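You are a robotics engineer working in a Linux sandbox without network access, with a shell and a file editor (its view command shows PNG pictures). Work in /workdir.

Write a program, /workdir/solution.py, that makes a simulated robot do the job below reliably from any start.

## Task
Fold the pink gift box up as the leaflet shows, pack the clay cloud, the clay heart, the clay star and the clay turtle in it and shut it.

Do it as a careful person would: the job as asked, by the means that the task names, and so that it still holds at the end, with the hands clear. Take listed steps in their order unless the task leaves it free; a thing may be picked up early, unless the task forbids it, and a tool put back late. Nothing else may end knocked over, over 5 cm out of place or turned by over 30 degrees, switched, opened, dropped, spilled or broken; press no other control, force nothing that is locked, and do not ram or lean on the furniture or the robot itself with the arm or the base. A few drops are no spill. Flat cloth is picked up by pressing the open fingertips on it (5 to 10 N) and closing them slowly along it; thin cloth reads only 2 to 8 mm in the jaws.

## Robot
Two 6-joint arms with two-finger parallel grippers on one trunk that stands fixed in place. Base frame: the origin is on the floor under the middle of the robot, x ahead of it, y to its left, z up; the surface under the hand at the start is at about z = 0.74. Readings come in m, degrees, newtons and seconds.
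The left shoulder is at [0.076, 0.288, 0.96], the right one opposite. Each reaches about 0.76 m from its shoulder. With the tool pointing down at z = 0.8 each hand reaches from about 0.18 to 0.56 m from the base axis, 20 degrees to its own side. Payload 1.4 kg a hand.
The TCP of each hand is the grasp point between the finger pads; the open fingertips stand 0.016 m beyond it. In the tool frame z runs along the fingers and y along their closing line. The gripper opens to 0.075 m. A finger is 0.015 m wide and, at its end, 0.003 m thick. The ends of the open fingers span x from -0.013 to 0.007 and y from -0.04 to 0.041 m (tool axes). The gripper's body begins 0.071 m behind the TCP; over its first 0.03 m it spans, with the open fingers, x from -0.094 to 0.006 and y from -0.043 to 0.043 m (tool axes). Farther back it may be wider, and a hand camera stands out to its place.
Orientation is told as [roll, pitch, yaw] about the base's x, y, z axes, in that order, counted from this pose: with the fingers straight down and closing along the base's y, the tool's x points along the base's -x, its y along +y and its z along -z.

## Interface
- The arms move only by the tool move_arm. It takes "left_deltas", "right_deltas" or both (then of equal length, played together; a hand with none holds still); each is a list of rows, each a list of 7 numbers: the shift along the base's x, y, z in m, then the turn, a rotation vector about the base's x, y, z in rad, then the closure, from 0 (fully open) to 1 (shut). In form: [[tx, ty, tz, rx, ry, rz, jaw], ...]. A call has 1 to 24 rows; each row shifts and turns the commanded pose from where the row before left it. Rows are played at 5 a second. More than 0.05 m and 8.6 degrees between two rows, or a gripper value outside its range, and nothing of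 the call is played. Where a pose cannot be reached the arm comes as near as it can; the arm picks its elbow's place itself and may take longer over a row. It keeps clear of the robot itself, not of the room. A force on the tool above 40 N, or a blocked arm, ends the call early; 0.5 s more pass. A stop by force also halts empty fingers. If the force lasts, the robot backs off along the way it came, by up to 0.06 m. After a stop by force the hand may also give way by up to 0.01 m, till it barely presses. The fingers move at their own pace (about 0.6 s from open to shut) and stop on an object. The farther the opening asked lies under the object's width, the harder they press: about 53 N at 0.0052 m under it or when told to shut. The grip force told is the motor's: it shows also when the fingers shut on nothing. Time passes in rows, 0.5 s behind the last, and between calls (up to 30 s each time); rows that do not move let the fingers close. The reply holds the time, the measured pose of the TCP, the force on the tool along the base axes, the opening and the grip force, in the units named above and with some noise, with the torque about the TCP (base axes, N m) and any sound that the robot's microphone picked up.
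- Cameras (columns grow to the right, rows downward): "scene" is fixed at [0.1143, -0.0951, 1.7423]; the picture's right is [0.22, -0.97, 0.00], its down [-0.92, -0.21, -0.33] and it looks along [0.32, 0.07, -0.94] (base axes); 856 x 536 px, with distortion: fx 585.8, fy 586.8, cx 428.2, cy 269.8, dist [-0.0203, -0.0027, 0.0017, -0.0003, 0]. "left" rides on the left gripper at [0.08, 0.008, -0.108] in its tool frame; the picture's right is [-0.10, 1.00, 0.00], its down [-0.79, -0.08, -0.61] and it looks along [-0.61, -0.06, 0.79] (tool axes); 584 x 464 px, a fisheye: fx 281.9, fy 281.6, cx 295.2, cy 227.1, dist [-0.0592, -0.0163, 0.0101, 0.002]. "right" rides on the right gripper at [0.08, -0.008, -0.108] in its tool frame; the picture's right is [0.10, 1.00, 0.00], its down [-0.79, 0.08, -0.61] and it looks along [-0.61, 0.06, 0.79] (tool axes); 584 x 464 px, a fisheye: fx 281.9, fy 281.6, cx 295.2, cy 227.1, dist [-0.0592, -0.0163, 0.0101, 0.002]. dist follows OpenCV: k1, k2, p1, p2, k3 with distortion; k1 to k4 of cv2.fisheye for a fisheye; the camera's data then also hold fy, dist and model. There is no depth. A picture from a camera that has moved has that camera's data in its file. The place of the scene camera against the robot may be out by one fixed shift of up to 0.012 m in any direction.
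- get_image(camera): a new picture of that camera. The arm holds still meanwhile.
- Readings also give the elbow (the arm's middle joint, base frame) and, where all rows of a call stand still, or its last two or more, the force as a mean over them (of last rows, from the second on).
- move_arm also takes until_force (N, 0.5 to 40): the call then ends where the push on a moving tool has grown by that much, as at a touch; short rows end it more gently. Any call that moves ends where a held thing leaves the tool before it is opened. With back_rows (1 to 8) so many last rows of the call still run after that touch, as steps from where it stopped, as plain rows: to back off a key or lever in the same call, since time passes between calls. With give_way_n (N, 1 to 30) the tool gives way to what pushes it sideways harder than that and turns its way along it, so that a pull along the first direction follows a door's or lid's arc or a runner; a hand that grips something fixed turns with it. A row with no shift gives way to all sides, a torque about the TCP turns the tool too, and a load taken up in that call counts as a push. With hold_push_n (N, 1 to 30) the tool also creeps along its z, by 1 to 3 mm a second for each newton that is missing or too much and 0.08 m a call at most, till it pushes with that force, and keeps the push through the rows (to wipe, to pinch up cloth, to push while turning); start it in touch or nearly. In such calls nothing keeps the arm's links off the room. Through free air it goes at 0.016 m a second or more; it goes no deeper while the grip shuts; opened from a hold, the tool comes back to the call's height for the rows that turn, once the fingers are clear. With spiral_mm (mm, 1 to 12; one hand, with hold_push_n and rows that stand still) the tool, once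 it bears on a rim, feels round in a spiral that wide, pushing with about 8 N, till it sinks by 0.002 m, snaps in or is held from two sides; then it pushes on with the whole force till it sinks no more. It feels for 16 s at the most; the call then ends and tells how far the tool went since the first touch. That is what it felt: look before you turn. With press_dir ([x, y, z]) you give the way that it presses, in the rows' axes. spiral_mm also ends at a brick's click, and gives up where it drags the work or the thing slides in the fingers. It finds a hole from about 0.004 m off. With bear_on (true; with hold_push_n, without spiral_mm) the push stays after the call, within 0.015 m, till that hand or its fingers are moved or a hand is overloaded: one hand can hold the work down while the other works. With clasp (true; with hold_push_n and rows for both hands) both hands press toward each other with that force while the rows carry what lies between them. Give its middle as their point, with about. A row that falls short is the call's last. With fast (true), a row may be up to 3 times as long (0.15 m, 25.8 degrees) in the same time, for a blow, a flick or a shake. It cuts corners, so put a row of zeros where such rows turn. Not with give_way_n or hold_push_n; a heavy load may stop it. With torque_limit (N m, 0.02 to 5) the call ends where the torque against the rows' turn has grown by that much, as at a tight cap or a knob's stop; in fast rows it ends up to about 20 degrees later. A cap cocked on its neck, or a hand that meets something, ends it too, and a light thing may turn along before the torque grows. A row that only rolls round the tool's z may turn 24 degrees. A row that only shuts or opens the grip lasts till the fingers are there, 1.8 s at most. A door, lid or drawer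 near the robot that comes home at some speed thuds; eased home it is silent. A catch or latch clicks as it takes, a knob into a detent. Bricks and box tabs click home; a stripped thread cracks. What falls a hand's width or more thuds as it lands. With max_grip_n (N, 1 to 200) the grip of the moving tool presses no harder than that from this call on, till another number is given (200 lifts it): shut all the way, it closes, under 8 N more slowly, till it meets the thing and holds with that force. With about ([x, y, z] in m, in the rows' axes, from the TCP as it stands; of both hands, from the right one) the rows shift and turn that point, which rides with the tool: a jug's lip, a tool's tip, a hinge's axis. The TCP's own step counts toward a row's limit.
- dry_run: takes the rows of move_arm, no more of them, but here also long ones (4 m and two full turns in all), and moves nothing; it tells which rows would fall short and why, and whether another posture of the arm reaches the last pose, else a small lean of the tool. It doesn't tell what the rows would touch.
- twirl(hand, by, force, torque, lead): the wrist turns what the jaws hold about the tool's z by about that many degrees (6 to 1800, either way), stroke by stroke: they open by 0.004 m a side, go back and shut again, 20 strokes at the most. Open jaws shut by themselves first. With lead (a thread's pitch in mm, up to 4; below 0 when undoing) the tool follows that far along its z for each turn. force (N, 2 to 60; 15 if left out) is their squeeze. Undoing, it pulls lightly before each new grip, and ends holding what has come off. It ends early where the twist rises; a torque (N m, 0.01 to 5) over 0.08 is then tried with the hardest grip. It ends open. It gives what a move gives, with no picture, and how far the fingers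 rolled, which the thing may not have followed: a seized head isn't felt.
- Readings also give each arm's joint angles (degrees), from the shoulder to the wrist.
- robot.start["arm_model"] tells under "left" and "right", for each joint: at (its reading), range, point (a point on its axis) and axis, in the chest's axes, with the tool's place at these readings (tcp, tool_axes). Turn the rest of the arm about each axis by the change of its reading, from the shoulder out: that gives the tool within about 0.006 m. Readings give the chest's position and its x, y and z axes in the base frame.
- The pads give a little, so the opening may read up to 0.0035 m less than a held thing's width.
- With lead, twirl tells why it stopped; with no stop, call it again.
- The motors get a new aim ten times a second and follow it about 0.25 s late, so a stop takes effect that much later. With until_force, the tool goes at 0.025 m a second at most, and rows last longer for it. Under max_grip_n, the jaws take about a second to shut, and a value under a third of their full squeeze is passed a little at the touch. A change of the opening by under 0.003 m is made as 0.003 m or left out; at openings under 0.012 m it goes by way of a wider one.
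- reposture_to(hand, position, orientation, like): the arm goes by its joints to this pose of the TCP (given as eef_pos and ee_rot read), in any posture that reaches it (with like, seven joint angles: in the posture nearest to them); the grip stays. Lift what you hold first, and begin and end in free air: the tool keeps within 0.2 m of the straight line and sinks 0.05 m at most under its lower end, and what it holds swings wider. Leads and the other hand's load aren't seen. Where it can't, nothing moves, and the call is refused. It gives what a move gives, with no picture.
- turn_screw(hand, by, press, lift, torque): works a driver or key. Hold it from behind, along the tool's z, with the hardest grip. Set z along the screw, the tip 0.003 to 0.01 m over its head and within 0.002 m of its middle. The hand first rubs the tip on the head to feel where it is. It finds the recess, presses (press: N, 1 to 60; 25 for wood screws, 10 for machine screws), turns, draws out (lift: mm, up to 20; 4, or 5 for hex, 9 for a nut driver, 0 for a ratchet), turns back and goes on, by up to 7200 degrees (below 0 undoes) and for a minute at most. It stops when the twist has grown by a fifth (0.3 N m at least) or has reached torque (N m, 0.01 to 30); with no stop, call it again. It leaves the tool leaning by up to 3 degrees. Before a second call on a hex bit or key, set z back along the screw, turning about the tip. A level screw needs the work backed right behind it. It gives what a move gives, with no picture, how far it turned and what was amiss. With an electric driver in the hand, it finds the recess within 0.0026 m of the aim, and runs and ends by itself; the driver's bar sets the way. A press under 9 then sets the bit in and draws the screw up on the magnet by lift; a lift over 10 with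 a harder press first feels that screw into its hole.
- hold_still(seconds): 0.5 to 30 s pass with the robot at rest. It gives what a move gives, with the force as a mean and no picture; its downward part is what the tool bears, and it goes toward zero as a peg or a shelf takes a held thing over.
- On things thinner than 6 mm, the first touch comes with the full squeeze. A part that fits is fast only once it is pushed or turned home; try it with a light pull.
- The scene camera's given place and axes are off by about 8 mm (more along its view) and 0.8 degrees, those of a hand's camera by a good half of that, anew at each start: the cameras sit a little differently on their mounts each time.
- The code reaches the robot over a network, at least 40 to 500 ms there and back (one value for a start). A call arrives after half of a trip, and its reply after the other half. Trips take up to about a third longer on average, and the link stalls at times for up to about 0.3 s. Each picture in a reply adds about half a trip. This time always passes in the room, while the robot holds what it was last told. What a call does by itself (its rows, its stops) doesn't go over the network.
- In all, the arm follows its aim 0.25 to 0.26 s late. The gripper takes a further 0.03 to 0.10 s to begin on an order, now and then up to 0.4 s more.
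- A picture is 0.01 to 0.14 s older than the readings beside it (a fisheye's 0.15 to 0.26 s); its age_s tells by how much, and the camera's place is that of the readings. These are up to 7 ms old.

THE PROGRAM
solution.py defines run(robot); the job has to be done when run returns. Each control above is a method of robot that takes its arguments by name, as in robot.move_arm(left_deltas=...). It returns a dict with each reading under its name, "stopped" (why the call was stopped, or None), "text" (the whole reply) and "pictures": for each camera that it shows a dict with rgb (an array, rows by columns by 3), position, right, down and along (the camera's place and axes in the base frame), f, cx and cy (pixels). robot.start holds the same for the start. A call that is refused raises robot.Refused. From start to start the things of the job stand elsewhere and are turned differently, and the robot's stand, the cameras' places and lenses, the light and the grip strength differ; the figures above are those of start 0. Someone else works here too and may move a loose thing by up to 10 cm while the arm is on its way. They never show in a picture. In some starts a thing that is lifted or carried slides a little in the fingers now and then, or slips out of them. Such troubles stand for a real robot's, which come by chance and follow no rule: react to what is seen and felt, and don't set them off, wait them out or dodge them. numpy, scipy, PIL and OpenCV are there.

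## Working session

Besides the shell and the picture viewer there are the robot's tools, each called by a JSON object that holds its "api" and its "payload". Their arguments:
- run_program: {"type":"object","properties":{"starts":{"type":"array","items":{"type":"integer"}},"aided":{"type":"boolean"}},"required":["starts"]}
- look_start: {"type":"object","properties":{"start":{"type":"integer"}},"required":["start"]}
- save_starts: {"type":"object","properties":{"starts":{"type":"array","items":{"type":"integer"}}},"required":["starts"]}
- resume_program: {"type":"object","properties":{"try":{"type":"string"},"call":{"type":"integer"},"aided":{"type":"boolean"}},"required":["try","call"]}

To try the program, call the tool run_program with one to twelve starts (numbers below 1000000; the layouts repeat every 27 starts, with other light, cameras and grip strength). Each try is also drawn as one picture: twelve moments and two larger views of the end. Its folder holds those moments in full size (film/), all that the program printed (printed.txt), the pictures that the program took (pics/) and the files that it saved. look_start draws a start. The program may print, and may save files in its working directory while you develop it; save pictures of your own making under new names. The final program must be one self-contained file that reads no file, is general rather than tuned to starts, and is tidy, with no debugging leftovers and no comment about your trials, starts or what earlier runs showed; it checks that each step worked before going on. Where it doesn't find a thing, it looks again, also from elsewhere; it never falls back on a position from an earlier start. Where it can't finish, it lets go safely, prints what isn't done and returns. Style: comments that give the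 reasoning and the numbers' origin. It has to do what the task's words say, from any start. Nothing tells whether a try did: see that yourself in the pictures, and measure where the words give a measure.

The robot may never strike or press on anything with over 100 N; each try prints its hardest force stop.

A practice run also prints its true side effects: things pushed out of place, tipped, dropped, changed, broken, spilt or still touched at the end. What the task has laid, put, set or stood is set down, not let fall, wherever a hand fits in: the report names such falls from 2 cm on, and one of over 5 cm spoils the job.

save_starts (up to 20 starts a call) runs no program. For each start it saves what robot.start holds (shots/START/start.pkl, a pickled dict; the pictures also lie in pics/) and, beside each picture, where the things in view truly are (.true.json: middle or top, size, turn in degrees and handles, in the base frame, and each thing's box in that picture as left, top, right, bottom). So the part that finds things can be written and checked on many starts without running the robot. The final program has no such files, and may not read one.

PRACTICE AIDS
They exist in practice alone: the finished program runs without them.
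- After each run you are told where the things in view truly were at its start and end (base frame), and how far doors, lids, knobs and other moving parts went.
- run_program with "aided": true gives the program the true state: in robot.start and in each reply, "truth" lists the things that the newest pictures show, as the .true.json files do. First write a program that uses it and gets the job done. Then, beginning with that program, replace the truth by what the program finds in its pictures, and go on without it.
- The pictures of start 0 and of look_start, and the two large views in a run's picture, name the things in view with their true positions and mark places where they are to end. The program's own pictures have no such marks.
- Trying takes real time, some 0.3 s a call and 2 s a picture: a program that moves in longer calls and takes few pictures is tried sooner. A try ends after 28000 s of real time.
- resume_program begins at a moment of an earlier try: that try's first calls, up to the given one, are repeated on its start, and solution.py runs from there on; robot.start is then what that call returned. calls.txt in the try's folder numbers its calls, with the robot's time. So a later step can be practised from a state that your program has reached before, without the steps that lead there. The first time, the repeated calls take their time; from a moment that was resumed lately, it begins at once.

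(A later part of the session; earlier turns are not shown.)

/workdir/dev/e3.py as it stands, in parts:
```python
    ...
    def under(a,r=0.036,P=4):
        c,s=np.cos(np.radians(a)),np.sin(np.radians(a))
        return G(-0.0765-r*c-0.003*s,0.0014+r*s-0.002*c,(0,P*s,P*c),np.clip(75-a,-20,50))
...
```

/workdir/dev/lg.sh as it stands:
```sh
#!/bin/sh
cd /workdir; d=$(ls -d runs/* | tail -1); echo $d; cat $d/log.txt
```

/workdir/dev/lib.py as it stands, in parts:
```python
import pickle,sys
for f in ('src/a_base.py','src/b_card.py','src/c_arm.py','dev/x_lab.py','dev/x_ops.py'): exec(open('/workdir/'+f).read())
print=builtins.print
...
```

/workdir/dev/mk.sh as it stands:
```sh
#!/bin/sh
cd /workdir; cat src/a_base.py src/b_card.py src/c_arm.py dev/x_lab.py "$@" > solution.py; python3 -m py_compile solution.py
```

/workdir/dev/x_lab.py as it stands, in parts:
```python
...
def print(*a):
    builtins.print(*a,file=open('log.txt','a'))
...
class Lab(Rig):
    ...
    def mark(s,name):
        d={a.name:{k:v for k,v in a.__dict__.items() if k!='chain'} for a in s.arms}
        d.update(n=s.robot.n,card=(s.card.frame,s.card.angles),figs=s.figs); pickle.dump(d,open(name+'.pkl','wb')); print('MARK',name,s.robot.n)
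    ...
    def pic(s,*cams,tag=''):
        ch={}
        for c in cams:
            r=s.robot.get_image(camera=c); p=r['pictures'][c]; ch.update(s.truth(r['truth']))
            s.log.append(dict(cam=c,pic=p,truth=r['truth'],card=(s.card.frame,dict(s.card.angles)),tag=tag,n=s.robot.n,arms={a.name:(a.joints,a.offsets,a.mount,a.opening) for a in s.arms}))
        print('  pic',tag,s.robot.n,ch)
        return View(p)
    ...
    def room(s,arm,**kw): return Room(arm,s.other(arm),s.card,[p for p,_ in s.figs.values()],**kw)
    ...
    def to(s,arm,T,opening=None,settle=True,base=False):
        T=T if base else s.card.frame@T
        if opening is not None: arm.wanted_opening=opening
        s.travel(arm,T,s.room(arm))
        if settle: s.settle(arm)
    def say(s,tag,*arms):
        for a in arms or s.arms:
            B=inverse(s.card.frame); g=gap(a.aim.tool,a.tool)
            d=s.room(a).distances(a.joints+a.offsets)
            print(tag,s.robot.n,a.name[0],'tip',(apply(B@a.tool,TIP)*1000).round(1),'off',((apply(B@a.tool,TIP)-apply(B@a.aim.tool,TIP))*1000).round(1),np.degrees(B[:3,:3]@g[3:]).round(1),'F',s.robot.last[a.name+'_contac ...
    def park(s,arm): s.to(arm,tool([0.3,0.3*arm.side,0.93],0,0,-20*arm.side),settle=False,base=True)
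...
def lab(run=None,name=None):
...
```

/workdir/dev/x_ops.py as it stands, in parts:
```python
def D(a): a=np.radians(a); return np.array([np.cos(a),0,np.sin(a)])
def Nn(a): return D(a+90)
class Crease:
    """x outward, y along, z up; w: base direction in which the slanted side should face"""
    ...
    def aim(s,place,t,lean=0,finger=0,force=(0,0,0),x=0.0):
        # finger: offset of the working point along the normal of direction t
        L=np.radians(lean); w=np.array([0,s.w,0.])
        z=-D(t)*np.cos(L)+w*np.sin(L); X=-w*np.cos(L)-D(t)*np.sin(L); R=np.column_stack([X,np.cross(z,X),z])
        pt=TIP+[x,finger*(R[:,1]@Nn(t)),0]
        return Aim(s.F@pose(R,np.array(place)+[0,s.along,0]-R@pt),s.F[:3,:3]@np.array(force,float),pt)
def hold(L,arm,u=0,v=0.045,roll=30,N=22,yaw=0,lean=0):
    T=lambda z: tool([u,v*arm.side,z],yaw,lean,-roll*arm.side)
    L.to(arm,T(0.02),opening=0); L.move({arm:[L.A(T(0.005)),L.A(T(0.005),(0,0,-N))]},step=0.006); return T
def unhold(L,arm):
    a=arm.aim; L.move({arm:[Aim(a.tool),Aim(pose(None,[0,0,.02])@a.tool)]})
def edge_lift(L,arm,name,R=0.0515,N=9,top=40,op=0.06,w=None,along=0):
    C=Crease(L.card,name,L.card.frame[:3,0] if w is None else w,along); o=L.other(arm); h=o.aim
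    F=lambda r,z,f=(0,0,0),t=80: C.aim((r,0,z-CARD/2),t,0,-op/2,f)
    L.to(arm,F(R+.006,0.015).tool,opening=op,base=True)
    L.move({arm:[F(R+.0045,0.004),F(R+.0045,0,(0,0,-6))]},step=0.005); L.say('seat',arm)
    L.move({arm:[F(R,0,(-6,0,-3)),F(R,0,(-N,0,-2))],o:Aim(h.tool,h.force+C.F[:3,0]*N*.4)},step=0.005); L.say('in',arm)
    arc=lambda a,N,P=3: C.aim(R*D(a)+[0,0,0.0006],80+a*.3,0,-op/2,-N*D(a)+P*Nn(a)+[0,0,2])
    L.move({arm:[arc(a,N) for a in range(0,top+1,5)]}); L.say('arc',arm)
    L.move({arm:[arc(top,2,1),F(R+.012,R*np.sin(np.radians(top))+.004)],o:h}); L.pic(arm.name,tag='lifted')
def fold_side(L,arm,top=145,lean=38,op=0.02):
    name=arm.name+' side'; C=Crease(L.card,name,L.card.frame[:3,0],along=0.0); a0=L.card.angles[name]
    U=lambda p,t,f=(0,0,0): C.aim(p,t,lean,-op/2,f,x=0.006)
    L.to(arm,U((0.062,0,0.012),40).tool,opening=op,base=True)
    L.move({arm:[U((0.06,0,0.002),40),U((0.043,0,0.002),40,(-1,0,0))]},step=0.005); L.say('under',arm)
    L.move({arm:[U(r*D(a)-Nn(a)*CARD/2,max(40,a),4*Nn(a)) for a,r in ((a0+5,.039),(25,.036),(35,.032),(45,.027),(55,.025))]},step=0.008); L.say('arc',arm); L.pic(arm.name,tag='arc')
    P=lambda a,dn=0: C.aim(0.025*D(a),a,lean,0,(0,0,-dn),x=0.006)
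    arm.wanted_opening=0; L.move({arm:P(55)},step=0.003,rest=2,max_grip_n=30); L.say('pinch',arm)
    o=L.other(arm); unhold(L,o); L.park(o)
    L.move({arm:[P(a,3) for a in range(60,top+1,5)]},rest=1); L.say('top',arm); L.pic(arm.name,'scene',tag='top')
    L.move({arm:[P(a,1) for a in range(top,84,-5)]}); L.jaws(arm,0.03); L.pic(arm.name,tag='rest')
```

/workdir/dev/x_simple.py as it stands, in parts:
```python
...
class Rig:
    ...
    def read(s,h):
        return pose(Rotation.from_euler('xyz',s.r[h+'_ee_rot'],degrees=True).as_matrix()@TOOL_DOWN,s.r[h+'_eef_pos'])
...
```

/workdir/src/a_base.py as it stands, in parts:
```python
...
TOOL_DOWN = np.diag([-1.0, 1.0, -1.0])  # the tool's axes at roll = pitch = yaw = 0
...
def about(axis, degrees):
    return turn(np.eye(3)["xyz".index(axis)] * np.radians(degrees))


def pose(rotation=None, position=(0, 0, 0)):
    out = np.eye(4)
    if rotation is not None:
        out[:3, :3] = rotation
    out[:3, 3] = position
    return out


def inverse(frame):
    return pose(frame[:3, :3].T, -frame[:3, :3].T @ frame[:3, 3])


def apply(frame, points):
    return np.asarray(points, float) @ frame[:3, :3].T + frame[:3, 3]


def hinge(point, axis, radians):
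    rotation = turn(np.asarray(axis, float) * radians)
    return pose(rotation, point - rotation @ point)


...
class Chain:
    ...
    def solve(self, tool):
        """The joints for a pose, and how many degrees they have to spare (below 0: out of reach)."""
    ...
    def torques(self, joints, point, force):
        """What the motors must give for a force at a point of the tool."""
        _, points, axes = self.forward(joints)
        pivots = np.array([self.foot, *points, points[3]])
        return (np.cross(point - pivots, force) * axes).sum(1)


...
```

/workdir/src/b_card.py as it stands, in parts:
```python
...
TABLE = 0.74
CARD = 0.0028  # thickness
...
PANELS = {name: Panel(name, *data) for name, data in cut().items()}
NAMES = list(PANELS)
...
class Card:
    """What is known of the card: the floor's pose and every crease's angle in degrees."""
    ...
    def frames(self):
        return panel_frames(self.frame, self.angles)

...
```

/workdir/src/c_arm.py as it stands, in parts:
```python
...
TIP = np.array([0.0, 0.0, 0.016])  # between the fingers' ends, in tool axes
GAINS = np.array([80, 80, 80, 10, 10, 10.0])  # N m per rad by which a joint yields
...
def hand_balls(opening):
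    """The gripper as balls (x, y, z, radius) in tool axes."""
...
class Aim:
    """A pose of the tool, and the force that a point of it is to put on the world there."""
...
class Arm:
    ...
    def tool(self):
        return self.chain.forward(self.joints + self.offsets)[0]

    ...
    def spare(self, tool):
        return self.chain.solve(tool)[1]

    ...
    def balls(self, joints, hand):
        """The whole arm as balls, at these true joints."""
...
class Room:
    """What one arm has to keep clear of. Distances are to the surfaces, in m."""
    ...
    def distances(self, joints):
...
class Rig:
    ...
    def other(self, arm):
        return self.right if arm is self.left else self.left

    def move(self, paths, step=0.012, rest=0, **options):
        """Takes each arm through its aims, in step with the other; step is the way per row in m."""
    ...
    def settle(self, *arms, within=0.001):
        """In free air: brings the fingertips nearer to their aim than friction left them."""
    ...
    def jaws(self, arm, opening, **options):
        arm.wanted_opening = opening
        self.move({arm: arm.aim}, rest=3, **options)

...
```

View /workdir/pics/s.jpg

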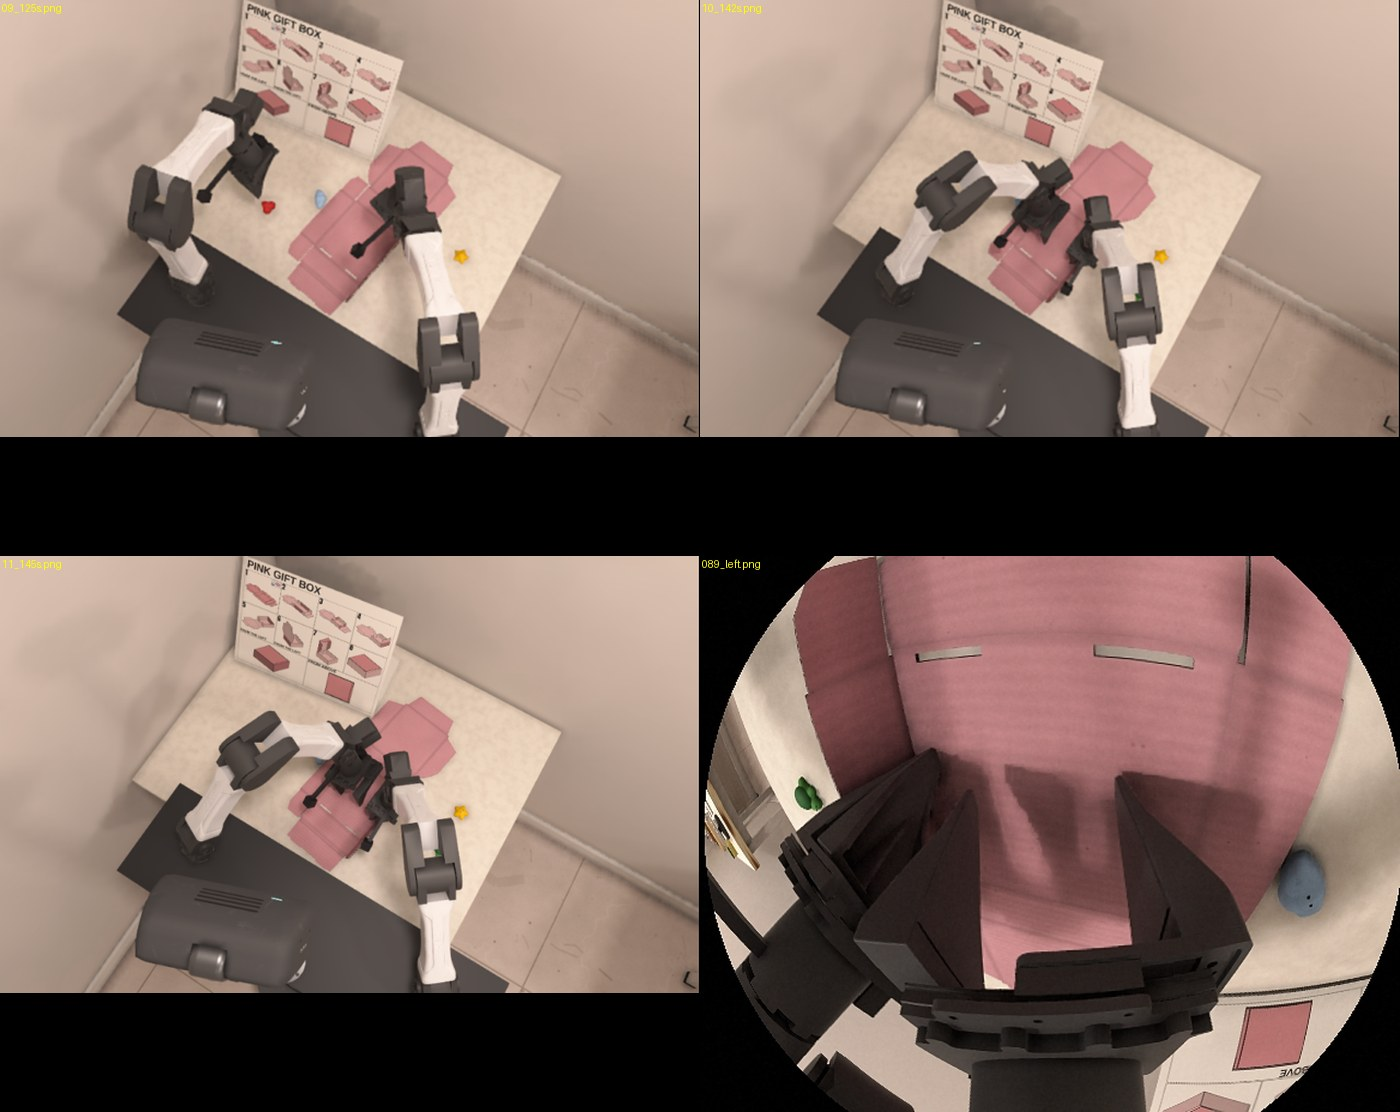

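```bash
cd /workdir; python3 - <<'E'
s=open('dev/x_ops.py').read()
i=s.index('def fold_side')
s=s[:i]+'''def under(L,arm,lean=38,op=0.02,deep=0.043,z=0.002):
    name=arm.name+' side'; C=Crease(L.card,name,L.card.frame[:3,0])
    U=lambda p,t,f=(0,0,0): C.aim(p,t,lean,-op/2,f,x=0.006)
    L.to(arm,U((0.066,0,0.012),40).tool,opening=op,base=True)
    L.move({arm:[U((0.06,0,z),40),U((deep,0,z),40,(-1,0,0))]},step=0.005); L.say('under',arm)
def fold_side(L,arm,top=145,lean=38,op=0.02):
    name=arm.name+' side'; C=Crease(L.card,name,L.card.frame[:3,0]); a0=10
    U=lambda p,t,f=(0,0,0): C.aim(p,t,lean,-op/2,f,x=0.006)
    L.move({arm:[U(r*D(a)-Nn(a)*CARD/2,max(40,a),4*Nn(a)) for a,r in ((a0+5,.039),(25,.036),(35,.03),(45,.024),(55,.022))]},step=0.008); L.say('arc',arm); L.pic(arm.name,tag='arc')
    P=lambda a,dn=0: C.aim(0.022*D(a),a,lean,0,(0,0,-dn),x=0.006)
    arm.wanted_opening=0; L.move({arm:P(55)},step=0.003,rest=2,max_grip_n=30); L.say('pinch',arm)
    o=L.other(arm); unhold(L,o); L.park(o)
    while arm.spare(P(top).tool)<3: top-=1
    L.move({arm:[P(a,3) for a in np.linspace(60,top,16)]},rest=1); L.say('top %d'%top,arm); L.pic(arm.name,'scene',tag='top')
    L.move({arm:[P(a,1) for a in np.linspace(top,83,10)]}); L.jaws(arm,0.03); L.pic(arm.name,tag='rest')
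def grab_side(L,arm,name=None,lean=38,along=0,r=0.022,go=True):
    name=name or arm.name+' side'; a=L.card.angles[name]; C=Crease(L.card,name,L.card.frame[:3,0],along)
    P=lambda r: C.aim(r*D(a),a,lean,0,x=0.006)
    if go: L.to(arm,P(0.065).tool,opening=0.03,base=True)
    L.move({arm:P(r)}); L.settle(arm); L.jaws(arm,0,max_grip_n=40); L.say('grab',arm)
def carry(L,arm,F,step=0.012):
    L.move({arm:Aim(F@inverse(L.card.frame)@arm.aim.tool)},step=step,rest=1); L.card=Card(F,L.card.angles)
def letgo(L,arm,op=0.03,back=0.04):
    L.move({arm:Aim(arm.aim.tool)}); L.jaws(arm,op); L.move({arm:Aim(arm.aim.tool@pose(None,[0,0,-back]))})
def fold_ear(L,arm,name,top=150,r=0.034,a0=12,depth=0.022,lean=0):
    # tool points down along the crease
    p=PANELS[name]; F=L.card.frames()[p.parent]; s=np.sign(p.outline[0,1])
    def E(a,dz=0):
        H=F@hinge(p.crease,p.axis,np.radians(a)); z=np.array([0,-s,0.]); X=-p.outward
        R=H[:3,:3]@np.column_stack([X,np.cross(z,X),z])
        return Aim(pose(R,apply(H,p.crease+r*p.outward+[0,s*(0.126-depth+dz),0])-R@(TIP+[.006,0,0])))
    while arm.spare(E(a0).tool)<4 and a0<40: a0+=2
    while arm.spare(E(top).tool)<4 and top>100: top-=2
    S=lambda dz: Aim(pose(None,E(0,dz).tool[:3,3]-E(a0,dz).tool[:3,3])@E(a0,dz).tool)
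    L.to(arm,S(0.04).tool,opening=0.04,base=True); L.move({arm:S(0)}); L.pic(arm.name,tag='ear0')
    arm.wanted_opening=0; L.move({arm:E(a0)},step=0.003,rest=3,max_grip_n=25); L.say('pinch %d'%a0,arm)
    L.move({arm:[E(a) for a in np.linspace(a0,top,15)]},step=0.02,rest=1); L.say('top %d'%top,arm); L.pic(arm.name,tag='top')
    L.move({arm:[E(a) for a in np.linspace(top,88,8)]},step=0.02); L.jaws(arm,0.025); L.move({arm:E(88,0.04)}); L.pic(arm.name,tag='rest')
'''
open('dev/x_ops.py','w').write(s)
E
cat > dev/e7.py <<'E'
@lab('019_start19','sideright')
def run(L):
    R,Lf=L.right,L.left
    grab_side(L,R,go=False)
    carry(L,R,pose(about('z',0),[0.39,0.0,TABLE])); flat=L.card.frame
    carry(L,R,flat@hinge(np.array([0,-0.115,0]),[1,0,0],np.radians(6))); L.pic('scene','right',tag='tilt')
    L.card=Card(flat,L.card.angles)
    under(L,Lf,deep=0.036,z=0.003)
    L.card=Card(flat@hinge(np.array([0,-0.115,0]),[1,0,0],np.radians(6)),L.card.angles); carry(L,R,flat); letgo(L,R); L.pic('left','right',tag='propped')
    hold(L,R,v=0.025,roll=18); L.say('hold',R)
    fold_side(L,Lf,150); letgo(L,Lf); L.mark('sides')
    for arm in (R,Lf):
        o=L.other(arm)
        L.park(arm); hold(L,o,u=0.105,v=0.04,roll=25,N=10,lean=15); L.say('hold',o)
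        fold_ear(L,arm,arm.name+' front ear'); L.mark(arm.name+'fe'); unhold(L,o)
E
dev/mk.sh dev/x_ops.py dev/e7.py
```

```text
(no output)
```

{"api": "resume_program", "payload": {"try": "019_start19", "call": 56, "aided": true}}

```text
start 19: the program ran to its end; ended at 258 s after 69 calls; force stops 0; side effects: giftbox back is still touched; picture: runs/020_start19/film.png
truly, at the start (base frame, m): pink gift box middle [0.35, 0.018, 0.741], turned -93.0 degrees; clay cloud middle [0.424, 0.207, 0.749], turned -146.0 degrees; pink gift box inside top [0.352, 0.018, 0.743], turned -93.0 degrees; clay heart middle [0.338, 0.32, 0.749], turned 172.0 degrees; clay star middle [0.479, -0.173, 0.749], turned -18.0 degrees; clay turtle middle [0.369, -0.171, 0.749], turned 141.0 degrees; pink gift box left side middle [0.356, 0.12, 0.741], turned to -0.0 degrees (shut 90.0, open 0.0); pink gift box left back ear middle [0.462, 0.114, 0.741], turned to 0.0 degrees (shut 90.0, open 0.0); pink gift box left front ear middle [0.249, 0.126, 0.741], turned to -0.0 degrees (shut 90.0, open 0.0); pink gift box back wall middle [0.457, 0.012, 0.741], turned to -0.0 degrees (shut 90.0, open 0.0); pink gift box front wall middle [0.243, 0.025, 0.741], turned to -0.0 degrees (shut 90.0, open 0.0); pink gift box wall top middle [0.214, 0.026, 0.741], turned to -0.0 degrees (shut 90.0, open 0.0); pink gift box left lid wing middle [0.567, 0.097, 0.741], turned to 0.0 degrees (shut 90.0, open 0.0); pink gift box inner wall middle [0.185, 0.028, 0.741], turned to 0.0 degrees (shut 90.0, open 0.0); pink gift box right side middle [0.344, -0.084, 0.741], turned to -0.0 degrees (shut 90.0, open 0.0); pink gift box lid middle [0.559, 0.006, 0.741], turned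 to 0.0 degrees (shut 90.0, open 0.0)
truly, at the end (base frame, m): pink gift box middle [0.392, 0.002, 0.741], turned -90.0 degrees; clay cloud middle [0.424, 0.207, 0.749], turned -146.0 degrees; pink gift box inside top [0.394, 0.002, 0.743], turned -90.0 degrees; clay heart middle [0.338, 0.32, 0.749], turned 172.0 degrees; clay star middle [0.479, -0.173, 0.749], turned -18.0 degrees; clay turtle middle [0.369, -0.171, 0.749], turned 141.0 degrees; pink gift box right back ear middle [0.498, -0.081, 0.766], turned to -1.2 degrees (shut 90.0, open 0.0); pink gift box back wall middle [0.499, 0.002, 0.741], turned to -0.0 degrees (shut 90.0, open 0.0); pink gift box right side middle [0.392, -0.08, 0.767], turned to 77.4 degrees (shut 90.0, open 0.0); pink gift box lid middle [0.601, 0.001, 0.741], turned to 0.0 degrees (shut 90.0, open 0.0); pink gift box right lid wing middle [0.604, -0.091, 0.741], turned to 0.0 degrees (shut 90.0, open 0.0); pink gift box left back ear middle [0.5, 0.104, 0.742], turned to 0.8 degrees (shut 90.0, open 0.0); pink gift box left lid wing middle [0.605, 0.093, 0.742], turned to 0.0 degrees (shut 90.0, open 0.0); pink gift box left side middle [0.393, 0.105, 0.742], turned to 0.0 degrees (shut 90.0, open 0.0); pink gift box right front ear middle [0.309, -0.051, 0.773], turned to 81.1 degrees (shut 90.0, open 0.0); pink gift box lid flap middle [0.699, 0.0, 0.742], turned to -0.0 degrees (shut 90.0, open 0.0)
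truly, parts that move: pink gift box left side turns from 90 (shut) to 0 (open) degrees: -0 at the start, -0 to -0 on the way, 0 at the end; pink gift box left back ear turns from 90 (shut) to 0 (open) degrees: 0 at the start, 0 to 0.8 on the way, 0.8 at the end; pink gift box left front ear turns from 90 (shut) to 0 (open) degrees: -0 at the start, -0 to 0.2 on the way, 0.2 at the end; pink gift box back wall turns from 90 (shut) to 0 (open) degrees: -0 at the start, -0.5 to 0.7 on the way, -0 at the end; pink gift box front wall turns from 90 (shut) to 0 (open) degrees: -0 at the start, -0 to 0.1 on the way, 0.1 at the end; pink gift box wall top turns from 90 (shut) to 0 (open) degrees: -0 at the start, -0 to -0 on the way, 0 at the end; pink gift box left lid wing turns from 90 (shut) to 0 (open) degrees: 0 at the start, 0 to 0 on the way, 0 at the end; pink gift box inner wall turns from 90 (shut) to 0 (open) degrees: 0 at the start, 0 to 0 on the way, 0 at the end
```

```bash
cd /workdir; dev/lg.sh
```

```text
runs/020_start19
grab 59 r tip [  4.3 -81.1  26.8] off [-0.4  0.6  0.3] [ 0.6 -0.2 -0.2] F [0.0, 0.1, 0.4] op 2.4 spare 36 {'card': -2}
  pic tilt 63 {'box': ([0.388, 0.0, 0.743], 0.0, 1), 'right side': 72.8}
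under 69 l tip [  6.3 104.7  19.2] off [ 1.6 -4.2  4.8] [-0.7 -0.9 -0.9] F [-1.1, 1.0, 2.0] op 19.9 spare 21 {'card': 4}
  pic propped 75 {'box': ([0.392, 0.002, 0.742], 0.0, 0), 'right side': 77.5}
hold 79 r tip [ -1.4 -29.2   1.9] off [-1.4 -4.2 -3.1] [-0.8  0.1 -0.1] F [-0.8, 0.4, 24.2] op 0.0 spare 56 {'card': -2}
arc 80 l tip [16.2 61.6 53.1] off [ 11.4 -22.6  25.7] [-4.8 -3.7 -3. ] F [-0.8, 0.9, -2.2] op 19.9 spare 29 {}
  pic arc 81 {'box': ([0.392, 0.002, 0.741], 0.0, 0)}
pinch 82 l tip [ 6.1 92.5 23.3] off [1.4 1.2 0.8] [ 0.2 -0.1 -0.2] F [-0.7, 0.5, 1.3] op 0.0 spare 28 {'card': 16}
top 150 86 l tip [ 1.1 53.  12.7] off [-3.6 -1.3 -1.5] [-1.   0.9  0.7] F [-2.1, 5.4, 3.0] op 0.0 spare 7 {'card': -2, 'stand': 14}
  pic top 88 {'box': ([0.393, 0.001, 0.741], 0.0, 0)}
  pic rest 91 {'box': ([0.393, 0.002, 0.742], 0.0, 0)}
MARK sides 94
hold 100 l tip [105.5  40.2   5.6] off [0.5 0.2 0.6] [ 0.5 -0.   0.1] F [-1.1, 0.2, 10.8] op 0.0 spare 65 {'card': 0}
  pic ear0 107 {'box': ([0.393, 0.002, 0.741], 0.0, 0)}
pinch 18 108 r tip [-116.1  -71.4   31.5] off [-0.  -1.   0.6] [-0.2 -0.1 -0. ] F [0.0, 0.0, 1.0] op 2.2 spare 6 {'card': 2}
top 150 110 r tip [-44.  -63.5  34.9] off [-0.7 -0.5  2.3] [-0.2  0.3  0.1] F [-3.0, -2.1, -0.4] op 2.4 spare 53 {'card': 9}
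  pic top 111 {'box': ([0.392, 0.003, 0.742], 0.0, 0), 'right front ear': 149.3}
  pic rest 115 {'box': ([0.392, 0.003, 0.741], 0.0, 0), 'right front ear': 81.1}
MARK rightfe 115
hold 122 r tip [105.8 -42.9   5.4] off [ 0.8 -2.9  0.4] [-0.6 -0.4  0.1] F [-1.1, -1.0, 10.6] op 0.0 spare 65 {'card': 0}
Traceback (most recent call last):
  File "solution.py", line 630, in g
    try: f(L)
         ~^^^
  File "solution.py", line 716, in run
    fold_ear(L,arm,arm.name+' front ear'); L.mark(arm.name+'fe'); unhold(L,o)
    ~~~~~~~~^^^^^^^^^^^^^^^^^^^^^^^^^^^^^
  File "solution.py", line 698, in fold_ear
    L.to(arm,S(0.04).tool,opening=0.04,base=True); L.move({arm:S(0)}); L.pic(arm.name,tag='ear0')
    ~~~~^^^^^^^^^^^^^^^^^^^^^^^^^^^^^^^^^^^^^^^^^
  File "solution.py", line 606, in to
    s.travel(arm,T,s.room(arm))
    ~~~~~~~~^^^^^^^^^^^^^^^^^^^
  File "solution.py", line 511, in travel
    raise Trouble(f"the {arm.name} hand cannot reach that far")
<run_path>.Trouble: the left hand cannot reach that far

  pic fail 125 {'box': ([0.392, 0.002, 0.741], 0.0, 0)}
```

```bash
cd /workdir
python3 - <<'E'
s=open('dev/x_ops.py').read()
i=s.index('def edge_lift'); j=s.index('def under')
s=s[:i]+'''def edge_lift(L,arm,name,R=0.0515,N=8,top=50,op=0.05,w=None,along=0,P=2,t0=80,follow=0.3,out=0.008,watch=False,counter=.3):
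    C=Crease(L.card,name,L.card.frame[:3,0] if w is None else w,along); o=L.other(arm); h=o.aim
    F=lambda r,z,f=(0,0,0): C.aim((r,0,z-CARD/2),t0,0,-op/2,f)
    L.to(arm,F(R+out,0.012).tool,opening=op,base=True)
    L.move({arm:[F(R+out,0.003),F(R+out,0,(0,0,-5))]},step=0.005); L.say('seat',arm)
    L.move({arm:[F(R,0,(-6,0,-4)),F(R,0,(-N,0,-2.5))],o:Aim(h.tool,h.force+C.F[:3,0]*N*counter)},step=0.005); L.say('in',arm)
    arc=lambda a,N: C.aim(R*D(a)-Nn(a)*0.001,t0+a*follow,0,-op/2,-N*D(a)+P*a/50*Nn(a))
    if watch:
        for a in range(10,top+1,10): L.move({arm:[arc(a-5,N),arc(a,N)]}); L.say('arc %d'%a,arm); L.pic(arm.name)
    else: L.move({arm:[arc(a,N) for a in range(0,top+1,5)]}); L.say('arc',arm); L.pic(arm.name,tag='arc')
    L.move({arm:[arc(top,0),F(R+.012,R*np.sin(np.radians(top))+.004)],o:h}); L.pic(arm.name,tag='lifted')
'''+s[j:]
s=s.replace("while arm.spare(E(a0).tool)<4 and a0<40: a0+=2","while arm.spare(E(a0).tool)<10 and a0<40: a0+=2")
s=s.replace("    L.move({arm:[U(r*D(a)-Nn(a)*CARD/2,max(40,a),4*Nn(a)) for a,r in ((a0+5,.039),(25,.036),(35,.03),(45,.024),(55,.022))]}","    L.move({arm:[U(r*D(a)-Nn(a)*CARD/2,max(40,a),a/18*Nn(a)) for a,r in ((a0+5,.039),(25,.036),(35,.03),(45,.024),(55,.022)) if a>L.card.angles[name]]}")
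open('dev/x_ops.py','w').write(s)
E
cat > dev/e7.py <<'E'
@lab('020_start19','rightfe')
def run(L):
    R,Lf=L.right,L.left
    unhold(L,Lf); L.park(Lf)
    hold(L,R,v=0.025,roll=18,u=0.01); L.say('hold',R)
    for k in range(3):
        edge_lift(L,Lf,'left side',watch=True)
        if L.card.angles['left side']>6: break
    L.mark('lift2')
    under(L,Lf,z=max(0.002,0.04*np.sin(np.radians(L.card.angles['left side']))-0.008)); fold_side(L,Lf,150); letgo(L,Lf); L.mark('sides')
    hold(L,R,u=0.105,v=0.04,roll=25,N=10,lean=15)
    fold_ear(L,Lf,'left front ear',155); unhold(L,R); L.mark('fe')
    for arm in (Lf,R):
        o=L.other(arm)
        L.park(arm); hold(L,o,u=-0.11,v=0.04,roll=30,N=10,yaw=-30*o.side); L.say('hold',o)
        fold_ear(L,arm,arm.name+' back ear',160,a0=0); unhold(L,o); L.mark(arm.name+'be')
E
dev/mk.sh dev/x_ops.py dev/e7.py
```

```text
(no output)
```

{"api": "resume_program", "payload": {"try": "020_start19", "call": 115, "aided": true}}

```text
start 19: the program ran to its end; ended at 391 s after 84 calls; force stops 0; side effects: giftbox front is still touched; giftbox right front ear is still touched; picture: runs/021_start19/film.png
truly, at the start (base frame, m): pink gift box middle [0.35, 0.018, 0.741], turned -93.0 degrees; clay cloud middle [0.424, 0.207, 0.749], turned -146.0 degrees; pink gift box inside top [0.352, 0.018, 0.743], turned -93.0 degrees; clay heart middle [0.338, 0.32, 0.749], turned 172.0 degrees; clay star middle [0.479, -0.173, 0.749], turned -18.0 degrees; clay turtle middle [0.369, -0.171, 0.749], turned 141.0 degrees; pink gift box left side middle [0.356, 0.12, 0.741], turned to -0.0 degrees (shut 90.0, open 0.0); pink gift box left back ear middle [0.462, 0.114, 0.741], turned to 0.0 degrees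 (shut 90.0, open 0.0); pink gift box left front ear middle [0.249, 0.126, 0.741], turned to -0.0 degrees (shut 90.0, open 0.0); pink gift box back wall middle [0.457, 0.012, 0.741], turned to -0.0 degrees (shut 90.0, open 0.0); pink gift box front wall middle [0.243, 0.025, 0.741], turned to -0.0 degrees (shut 90.0, open 0.0); pink gift box wall top middle [0.214, 0.026, 0.741], turned to -0.0 degrees (shut 90.0, open 0.0); pink gift box left lid wing middle [0.567, 0.097, 0.741], turned to 0.0 degrees (shut 90.0, open 0.0); pink gift box inner wall middle [0.185, 0.028, 0.741], turned to 0.0 degrees (shut 90.0, open 0.0); pink gift box right side middle [0.344, -0.084, 0.741], turned to -0.0 degrees (shut 90.0, open 0.0); pink gift box lid middle [0.559, 0.006, 0.741], turned to 0.0 degrees (shut 90.0, open 0.0)
truly, at the end (base frame, m): pink gift box middle [0.389, -0.001, 0.742], turned -93.0 degrees; clay cloud middle [0.424, 0.207, 0.749], turned -146.0 degrees; pink gift box inside top [0.391, -0.001, 0.743], turned -93.0 degrees; clay heart middle [0.338, 0.32, 0.749], turned 172.0 degrees; clay star middle [0.479, -0.173, 0.749], turned -18.0 degrees; clay turtle middle [0.369, -0.171, 0.749], turned 141.0 degrees; pink gift box right front ear middle [0.29, -0.057, 0.772], turned to 51.9 degrees (shut 90.0, open 0.0); pink gift box front wall middle [0.282, 0.004, 0.741], turned to -0.0 degrees (shut 90.0, open 0.0); pink gift box wall top middle [0.253, 0.005, 0.741], turned to 0.0 degrees (shut 90.0, open 0.0); pink gift box inner wall middle [0.225, 0.007, 0.741], turned to 0.0 degrees (shut 90.0, open 0.0); pink gift box left front ear middle [0.31, 0.055, 0.771], turned to 83.2 degrees (shut 90.0, open 0.0); pink gift box right side middle [0.385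, -0.084, 0.766], turned to 75.0 degrees (shut 90.0, open 0.0); pink gift box left side middle [0.393, 0.08, 0.767], turned to 80.5 degrees (shut 90.0, open 0.0); pink gift box right back ear middle [0.492, -0.09, 0.766], turned to -1.1 degrees (shut 90.0, open 0.0); pink gift box back wall middle [0.496, -0.006, 0.742], turned to -0.0 degrees (shut 90.0, open 0.0); pink gift box left back ear middle [0.5, 0.077, 0.766], turned to -5.5 degrees (shut 90.0, open 0.0)
truly, parts that move: pink gift box left side turns from 90 (shut) to 0 (open) degrees: -0 at the start, -0 to 144.4 on the way, 80.5 at the end; pink gift box left back ear turns from 90 (shut) to 0 (open) degrees: 0 at the start, -16.7 to 0.8 on the way, -5.5 at the end; pink gift box left front ear turns from 90 (shut) to 0 (open) degrees: -0 at the start, -16.5 to 153.5 on the way, 83.2 at the end; pink gift box back wall turns from 90 (shut) to 0 (open) degrees: -0 at the start, -0.5 to 1.1 on the way, -0 at the end; pink gift box front wall turns from 90 (shut) to 0 (open) degrees: -0 at the start, -0 to 0.1 on the way, -0 at the end; pink gift box wall top turns from 90 (shut) to 0 (open) degrees: -0 at the start, -0 to -0 on the way, 0 at the end; pink gift box left lid wing turns from 90 (shut) to 0 (open) degrees: 0 at the start, 0 to 0 on the way, 0 at the end; pink gift box inner wall turns from 90 (shut) to 0 (open) degrees: 0 at the start, 0 to 0 on the way, 0 at the end
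```

```bash
cd /workdir; dev/lg.sh
```

```text
runs/021_start19
hold 122 r tip [ 10.3 -28.6   2.3] off [ 0.3 -3.6 -2.7] [-0.5 -0.3 -0.3] F [-1.7, 0.4, 22.7] op 0.0 spare 54 {'card': -2}
seat 127 l tip [  3.1 111.2   6.8] off [ 3.1 -0.1  2.5] [ 0.1 -0.7 -0. ] F [1.9, -0.6, 11.7] op 49.4 spare 53 {'card': 8}
in 128 l tip [ 3.7 99.8  9.5] off [ 3.7 -3.6  5.2] [-1.5 -0.8  0.2] F [1.3, 7.9, 0.5] op 50.4 spare 53 {'card': 1}
arc 10 129 l tip [ 3.1 99.8 15.1] off [ 3.1 -2.8  2.7] [-1.1 -1.  -0.4] F [-3.2, 8.6, -0.7] op 50.4 spare 49 {'card': 8}
  pic  130 {'box': ([0.392, 0.002, 0.741], 0.0, 0), 'left side': 7.2}
arc 20 131 l tip [  2.7 100.1  14.5] off [ 2.7 -1.1 -5.3] [-0.7 -0.7 -0.1] F [-3.0, 9.9, -1.0] op 50.4 spare 46 {'card': 2}
  pic  132 {'box': ([0.392, 0.002, 0.741], 0.0, 0), 'left side': 8.0}
arc 30 133 l tip [ 2.4 99.1 17.6] off [ 2.4  1.5 -9.1] [ 0.  -0.2 -0.1] F [-0.4, 9.4, -2.1] op 50.4 spare 42 {'card': 7}
  pic  134 {'box': ([0.392, 0.002, 0.741], 0.0, 0), 'left side': 13.3}
arc 40 135 l tip [ 2.  98.1 18.5] off [  2.    5.5 -14.4] [ 0.5 -0.6  0. ] F [-1.6, 10.4, -2.1] op 50.4 spare 38 {'card': 5}
  pic  136 {'box': ([0.392, 0.002, 0.741], 0.0, 0), 'left side': 15.7}
arc 50 137 l tip [ 6.5 47.  35.5] off [  6.5 -39.5  -2.5] [-7.5 -2.3 -0.2] F [-4.8, 3.1, 1.4] op 49.7 spare 34 {'arm': 4}
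  pic  138 {'box': ([0.392, 0.002, 0.741], 0.0, 0), 'left side': 0.6}
  pic lifted 140 {'box': ([0.392, 0.002, 0.741], 0.0, 0)}
seat 145 l tip [  5.7 108.8   7.5] off [ 5.7 -2.6  3.1] [-0.2 -1.1 -0.3] F [1.9, 0.2, 9.5] op 49.4 spare 53 {'card': 6}
in 146 l tip [  6.3 100.6   9.6] off [ 6.3 -2.8  5.3] [-1.2 -1.4 -0.2] F [-5.2, 11.1, 1.7] op 50.4 spare 53 {'card': 0}
arc 10 147 l tip [  6.1 100.   16.8] off [ 6.1 -2.6  4.4] [-0.6 -1.3 -0.4] F [-4.3, 9.7, -0.6] op 50.4 spare 49 {'card': 9}
  pic  148 {'box': ([0.392, 0.002, 0.741], 0.0, 0), 'left side': 10.1}
arc 20 149 l tip [ 5.7 99.7 15.8] off [ 5.7 -0.6 -4. ] [-0.4 -1.  -0.2] F [-3.5, 9.7, -0.9] op 50.4 spare 46 {'card': 1}
  pic  150 {'box': ([0.392, 0.002, 0.741], 0.0, 0)}
arc 30 151 l tip [ 5.5 98.7 18.7] off [ 5.5  2.1 -8. ] [ 0.1 -0.6 -0.1] F [-4.7, 10.0, -0.6] op 50.4 spare 42 {'card': 6}
  pic  152 {'box': ([0.392, 0.002, 0.741], 0.0, 0), 'left side': 15.1}
arc 40 153 l tip [ 4.8 96.2 23.5] off [ 4.8  4.6 -9.4] [ 0.8 -0.6 -0.4] F [-4.2, 11.6, 0.7] op 50.4 spare 38 {'card': 8}
  pic  154 {'box': ([0.392, 0.002, 0.741], -1.0, 0), 'left side': 22.5}
arc 50 155 l tip [ 3.  92.8 29.1] off [ 4.5  7.4 -9. ] [ 1.1 -0.7 -0.1] F [-2.5, 11.9, -0.1] op 50.4 spare 34 {'card': 10}
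  pic  156 {'box': ([0.392, 0.002, 0.741], -1.0, 0), 'left side': 31.3}
  pic lifted 158 {'box': ([0.392, 0.002, 0.741], -1.0, 0), 'left side': 10.9}
MARK lift2 158
under 162 l tip [  6.6 117.2  13.4] off [1.8 1.3 0. ] [ 0.4 -0.3  0. ] F [-0.3, 2.4, 0.5] op 19.7 spare 23 {'card': 1, 'things': 11}
arc 163 l tip [10.7 98.7 24.1] off [ 6.  14.5 -3.3] [ 2.  -0.6  2.5] F [-0.3, 7.8, -1.1] op 20.2 spare 29 {'card': 6}
  pic arc 164 {'box': ([0.392, 0.001, 0.741], -1.0, 0), 'left side': 35.0}
pinch 165 l tip [11.3 96.6 26.9] off [6.6 4.4 4.4] [ 0.2 -0.8  1.4] F [-1.2, 0.3, 4.5] op 2.4 spare 29 {'card': 4}
top 150 169 l tip [ 8.1 47.  25.2] off [ 3.4 -8.2 11. ] [-2.4 -1.7  0.2] F [-3.5, 4.1, 7.7] op 3.4 spare 10 {'card': -1}
  pic top 171 {'box': ([0.398, -0.006, 0.741], -2.0, 0), 'left side': 143.9, 'left front ear': -16.5, 'left back ear': -16.7}
  pic rest 174 {'box': ([0.397, 0.0, 0.742], -2.0, 0), 'left side': 80.4, 'left front ear': -5.4, 'left back ear': -5.5}
MARK sides 177
  pic ear0 184 {'box': ([0.397, 0.0, 0.741], -2.0, 0)}
pinch 26 185 l tip [-115.9   58.1   33.2] off [-1.9 -5.7  1.8] [-0.9  0.4 -0.9] F [-0.7, 1.0, 0.0] op 2.4 spare 12 {'card': 15}
top 155 187 l tip [-37.5  63.2  34.1] off [ 4.2 -1.3  2.7] [-0.7 -0.8 -0.6] F [-1.3, 1.1, -0.6] op 2.4 spare 50 {'card': 7}
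  pic top 188 {'box': ([0.397, 0.001, 0.743], -2.0, 1), 'left front ear': 153.5, 'back': 1.1}
  pic rest 192 {'box': ([0.397, 0.001, 0.741], -3.0, 0), 'back': -0.0, 'left front ear': 83.3, 'left side': 80.6}
MARK fe 193
hold 196 r tip [-107.5  -40.5    4. ] off [ 2.5 -0.5 -1. ] [-0.3 -1.1  0.3] F [-1.7, -1.7, 12.3] op 0.0 spare 58 {'card': -7}
Traceback (most recent call last):
  File "solution.py", line 630, in g
    try: f(L)
         ~^^^
  File "solution.py", line 719, in run
    fold_ear(L,arm,arm.name+' back ear',160,a0=0); unhold(L,o); L.mark(arm.name+'be')
    ~~~~~~~~^^^^^^^^^^^^^^^^^^^^^^^^^^^^^^^^^^^^^
  File "solution.py", line 700, in fold_ear
    L.to(arm,S(0.04).tool,opening=0.04,base=True); L.move({arm:S(0)}); L.pic(arm.name,tag='ear0')
    ~~~~^^^^^^^^^^^^^^^^^^^^^^^^^^^^^^^^^^^^^^^^^
  File "solution.py", line 606, in to
    s.travel(arm,T,s.room(arm))
    ~~~~~~~~^^^^^^^^^^^^^^^^^^^
  File "solution.py", line 511, in travel
    raise Trouble(f"the {arm.name} hand cannot reach that far")
<run_path>.Trouble: the left hand cannot reach that far

  pic fail 199 {'box': ([0.389, -0.001, 0.742], -3.0, 0), 'right front ear': 51.9, 'right side': 75.0}
```

```bash
cd /workdir
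python3 - <<'E'
s=open('dev/x_ops.py').read()
i=s.index('def fold_ear')
s=s[:i]+'''def loaded(arm,aim):
    q=arm.chain.solve(aim.tool)[0]; return q,q+arm.chain.torques(q,apply(aim.tool,aim.point),aim.force)/GAINS
def plan_hold(L,arm,work,spots,N,op=0.03,counter=(0,0,0),cards=None):
    o=L.other(arm); hb=hand_balls(op); room=Room(arm,o,L.card,opening=0,ignore=('floor',)); best=None
    room.other=np.vstack([o.balls(q,hb) for a in work for q in loaded(o,a)])
    for u,v in spots:
        room.into,room.low,room.high=(np.concatenate(x) for x in zip(*[(r.into,r.low,r.high) for r in (Room(arm,o,c,ignore=[n for n in NAMES if abs(c.frames()[n][2,2])>.99]) for c in cards or [L.card])]))
        for tilt,az in [(0,0)]+[(t,z) for t in (12,24,36) for z in range(-120,121,40)]:
            for yaw in range(-150,151,30):
                R=about('z',az)@about('y',-tilt)@about('z',yaw-az)@TOOL_DOWN; T=L.card.frame@pose(R,np.array([u,v,0.004])-R@TIP)
                sp=arm.spare(T)
                if sp<12: continue
                q,ql=loaded(arm,Aim(T,np.array([0,0,-N])+counter)); d=room.distances(q); d2=room.distances(ql)
                sc=min(d['card']/.012,min(d['arm'],d2['arm'])/.03,d['stand']/.02,sp/25,1)-tilt/300+0.05*min(d['card'],.03)/.03+0.05*min(d['arm'],.06)/.06
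                if best is None or sc>best[0]: best=(sc,T,(u,v,tilt,az,yaw),{k:round(x*1000) for k,x in d.items()},round(d2['arm']*1000),round(sp))
    print('plan_hold',arm.name,round(best[0],2),best[2:]); return best[1]
def press(L,arm,T,N):
    L.to(arm,pose(None,[0,0,.015])@T,opening=0,base=True); L.move({arm:[Aim(T),Aim(T,(0,0,-N))]},step=0.006)
def ear_pose(L,name,a,dz=0,lean=0,r=0.034,depth=0.022):
    p=PANELS[name]; F=L.card.frames()[p.parent]; s=np.sign(p.outline[0,1])
    H=F@hinge(p.crease,p.axis,np.radians(a)); z=np.array([0,-s,0.]); X=-p.outward
    R=H[:3,:3]@np.column_stack([X,np.cross(z,X),z])@about('y',-lean)
    return Aim(pose(R,apply(H,p.crease+r*p.outward+[0,s*(0.126-depth+dz),0])-R@(TIP+[.006,0,0])))
def fold_ear(L,arm,name,top=160,spots=None):
    o=L.other(arm); now=L.card.angles[name]
    sc,lean,a0=max((min(25,min(arm.spare(ear_pose(L,name,a,dz,lean).tool) for a,dz in ((a0,0.04),(a0,0),(90,0),(top,0))))-abs(lean)*.2-(a0-now)*.3,lean,a0) for lean in (0,10,20,30) for a0 in now+np.arange(0,31,6))
    E=lambda a,dz=0: ear_pose(L,name,a,dz,lean,r=0.034+lean*0.0003); print('ear',sc,lean,a0)
    S=lambda dz: Aim(pose(None,E(now,dz).tool[:3,3]-E(a0,dz).tool[:3,3])@E(a0,dz).tool)
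    L.park(arm); press(L,o,plan_hold(L,o,[S(0.04)]+[E(a) for a in np.linspace(a0,top,6)],spots,10),10)
    L.to(arm,S(0.04).tool,opening=0.04,base=True); L.move({arm:S(0)}); L.pic(arm.name,tag='ear0')
    arm.wanted_opening=0; L.move({arm:E(a0)},step=0.003,rest=3,max_grip_n=25)
    L.move({arm:[E(a) for a in np.linspace(a0,top,15)]},step=0.02,rest=1); L.say('top %d'%top,arm); L.pic(arm.name,tag='top')
    L.move({arm:[E(a) for a in np.linspace(top,88,8)]},step=0.02); L.jaws(arm,0.025); L.move({arm:E(88,0.04)}); L.pic(arm.name,tag='rest'); unhold(L,o)
'''
open('dev/x_ops.py','w').write(s)
E
cat > dev/e7.py <<'E'
@lab('021_start19','fe')
def run(L):
    R,Lf=L.right,L.left
    for arm in (Lf,R):
        fold_ear(L,arm,arm.name+' back ear',165,[(-0.17,-0.04*arm.side),(-0.03,-0.03*arm.side)])
    L.mark('ears')
    L.park(R); C=Crease(L.card,'front',L.card.frame[:3,1])
    work=[C.aim(0.1*D(a),80+a*.3,0,-0.025,-8*D(a)) for a in (0,30,55)]
    press(L,Lf,plan_hold(L,Lf,work,[(0.02,0.0),(0.04,0.01)],24,0.05),24); L.say('hold',Lf)
    for k in range(3):
        edge_lift(L,R,'front',R=0.106,N=8,top=60,w=L.card.frame[:3,1],P=2.5,watch=True)
        if L.card.angles['front']>10: break
    L.pic('left','scene'); L.mark('frontlift')
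E
dev/mk.sh dev/x_ops.py dev/e7.py
```

```text
(no output)
```

{"api": "resume_program", "payload": {"try": "021_start19", "call": 193, "aided": true}}

```text
start 19: the program ran to its end; ended at 399 s after 9 calls; force stops 0; side effects: giftbox inner is still touched; picture: runs/022_start19/film.png
truly, at the start (base frame, m): pink gift box middle [0.35, 0.018, 0.741], turned -93.0 degrees; clay cloud middle [0.424, 0.207, 0.749], turned -146.0 degrees; pink gift box inside top [0.352, 0.018, 0.743], turned -93.0 degrees; clay heart middle [0.338, 0.32, 0.749], turned 172.0 degrees; clay star middle [0.479, -0.173, 0.749], turned -18.0 degrees; clay turtle middle [0.369, -0.171, 0.749], turned 141.0 degrees; pink gift box left side middle [0.356, 0.12, 0.741], turned to -0.0 degrees (shut 90.0, open 0.0); pink gift box left back ear middle [0.462, 0.114, 0.741], turned to 0.0 degrees (shut 90.0, open 0.0); pink gift box left front ear middle [0.249, 0.126, 0.741], turned to -0.0 degrees (shut 90.0, open 0.0); pink gift box back wall middle [0.457, 0.012, 0.741], turned to -0.0 degrees (shut 90.0, open 0.0); pink gift box front wall middle [0.243, 0.025, 0.741], turned to -0.0 degrees (shut 90.0, open 0.0); pink gift box wall top middle [0.214, 0.026, 0.741], turned to -0.0 degrees (shut 90.0, open 0.0); pink gift box left lid wing middle [0.567, 0.097, 0.741], turned to 0.0 degrees (shut 90.0, open 0.0); pink gift box inner wall middle [0.185, 0.028, 0.741], turned to 0.0 degrees (shut 90.0, open 0.0); pink gift box right side middle [0.344, -0.084, 0.741], turned to -0.0 degrees (shut 90.0, open 0.0); pink gift box lid middle [0.559, 0.006, 0.741], turned to 0.0 degrees (shut 90.0, open 0.0)
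truly, at the end (base frame, m): pink gift box middle [0.397, 0.001, 0.742], turned -93.0 degrees; clay cloud middle [0.424, 0.207, 0.749], turned -146.0 degrees; pink gift box inside top [0.399, 0.001, 0.743], turned -93.0 degrees; clay heart middle [0.338, 0.32, 0.749], turned 172.0 degrees; clay star middle [0.479, -0.173, 0.749], turned -18.0 degrees; clay turtle middle [0.369, -0.171, 0.749], turned 141.0 degrees; pink gift box inner wall middle [0.233, 0.008, 0.741], turned to 0.0 degrees (shut 90.0, open 0.0); pink gift box wall top middle [0.261, 0.007, 0.741], turned to 0.0 degrees (shut 90.0, open 0.0); pink gift box front wall middle [0.29, 0.006, 0.742], turned to -0.0 degrees (shut 90.0, open 0.0); pink gift box right front ear middle [0.312, -0.049, 0.773], turned to 81.0 degrees (shut 90.0, open 0.0); pink gift box left front ear middle [0.318, 0.057, 0.771], turned to 83.3 degrees (shut 90.0, open 0.0); pink gift box right side middle [0.394, -0.081, 0.767], turned to 76.9 degrees (shut 90.0, open 0.0); pink gift box left side middle [0.401, 0.082, 0.767], turned to 80.6 degrees (shut 90.0, open 0.0); pink gift box back wall middle [0.505, -0.004, 0.742], turned to 0.0 degrees (shut 90.0, open 0.0); pink gift box right back ear middle [0.5, -0.087, 0.766], turned to -1.1 degrees (shut 90.0, open 0.0); pink gift box left back ear middle [0.508, 0.079, 0.766], turned to -5.5 degrees (shut 90.0, open 0.0)
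truly, parts that move: pink gift box left side turns from 90 (shut) to 0 (open) degrees: -0 at the start, -0 to 144.4 on the way, 80.6 at the end; pink gift box left back ear turns from 90 (shut) to 0 (open) degrees: 0 at the start, -16.7 to 0.8 on the way, -5.5 at the end; pink gift box left front ear turns from 90 (shut) to 0 (open) degrees: -0 at the start, -16.5 to 153.5 on the way, 83.3 at the end; pink gift box back wall turns from 90 (shut) to 0 (open) degrees: -0 at the start, -0.1 to 1.1 on the way, 0 at the end; pink gift box front wall turns from 90 (shut) to 0 (open) degrees: -0 at the start, -0 to 0.1 on the way, -0 at the end; pink gift box wall top turns from 90 (shut) to 0 (open) degrees: -0 at the start, -0 to -0 on the way, 0 at the end; pink gift box left lid wing turns from 90 (shut) to 0 (open) degrees: 0 at the start, 0 to 0 on the way, 0 at the end; pink gift box inner wall turns from 90 (shut) to 0 (open) degrees: 0 at the start, 0 to 0 on the way, 0 at the end
```

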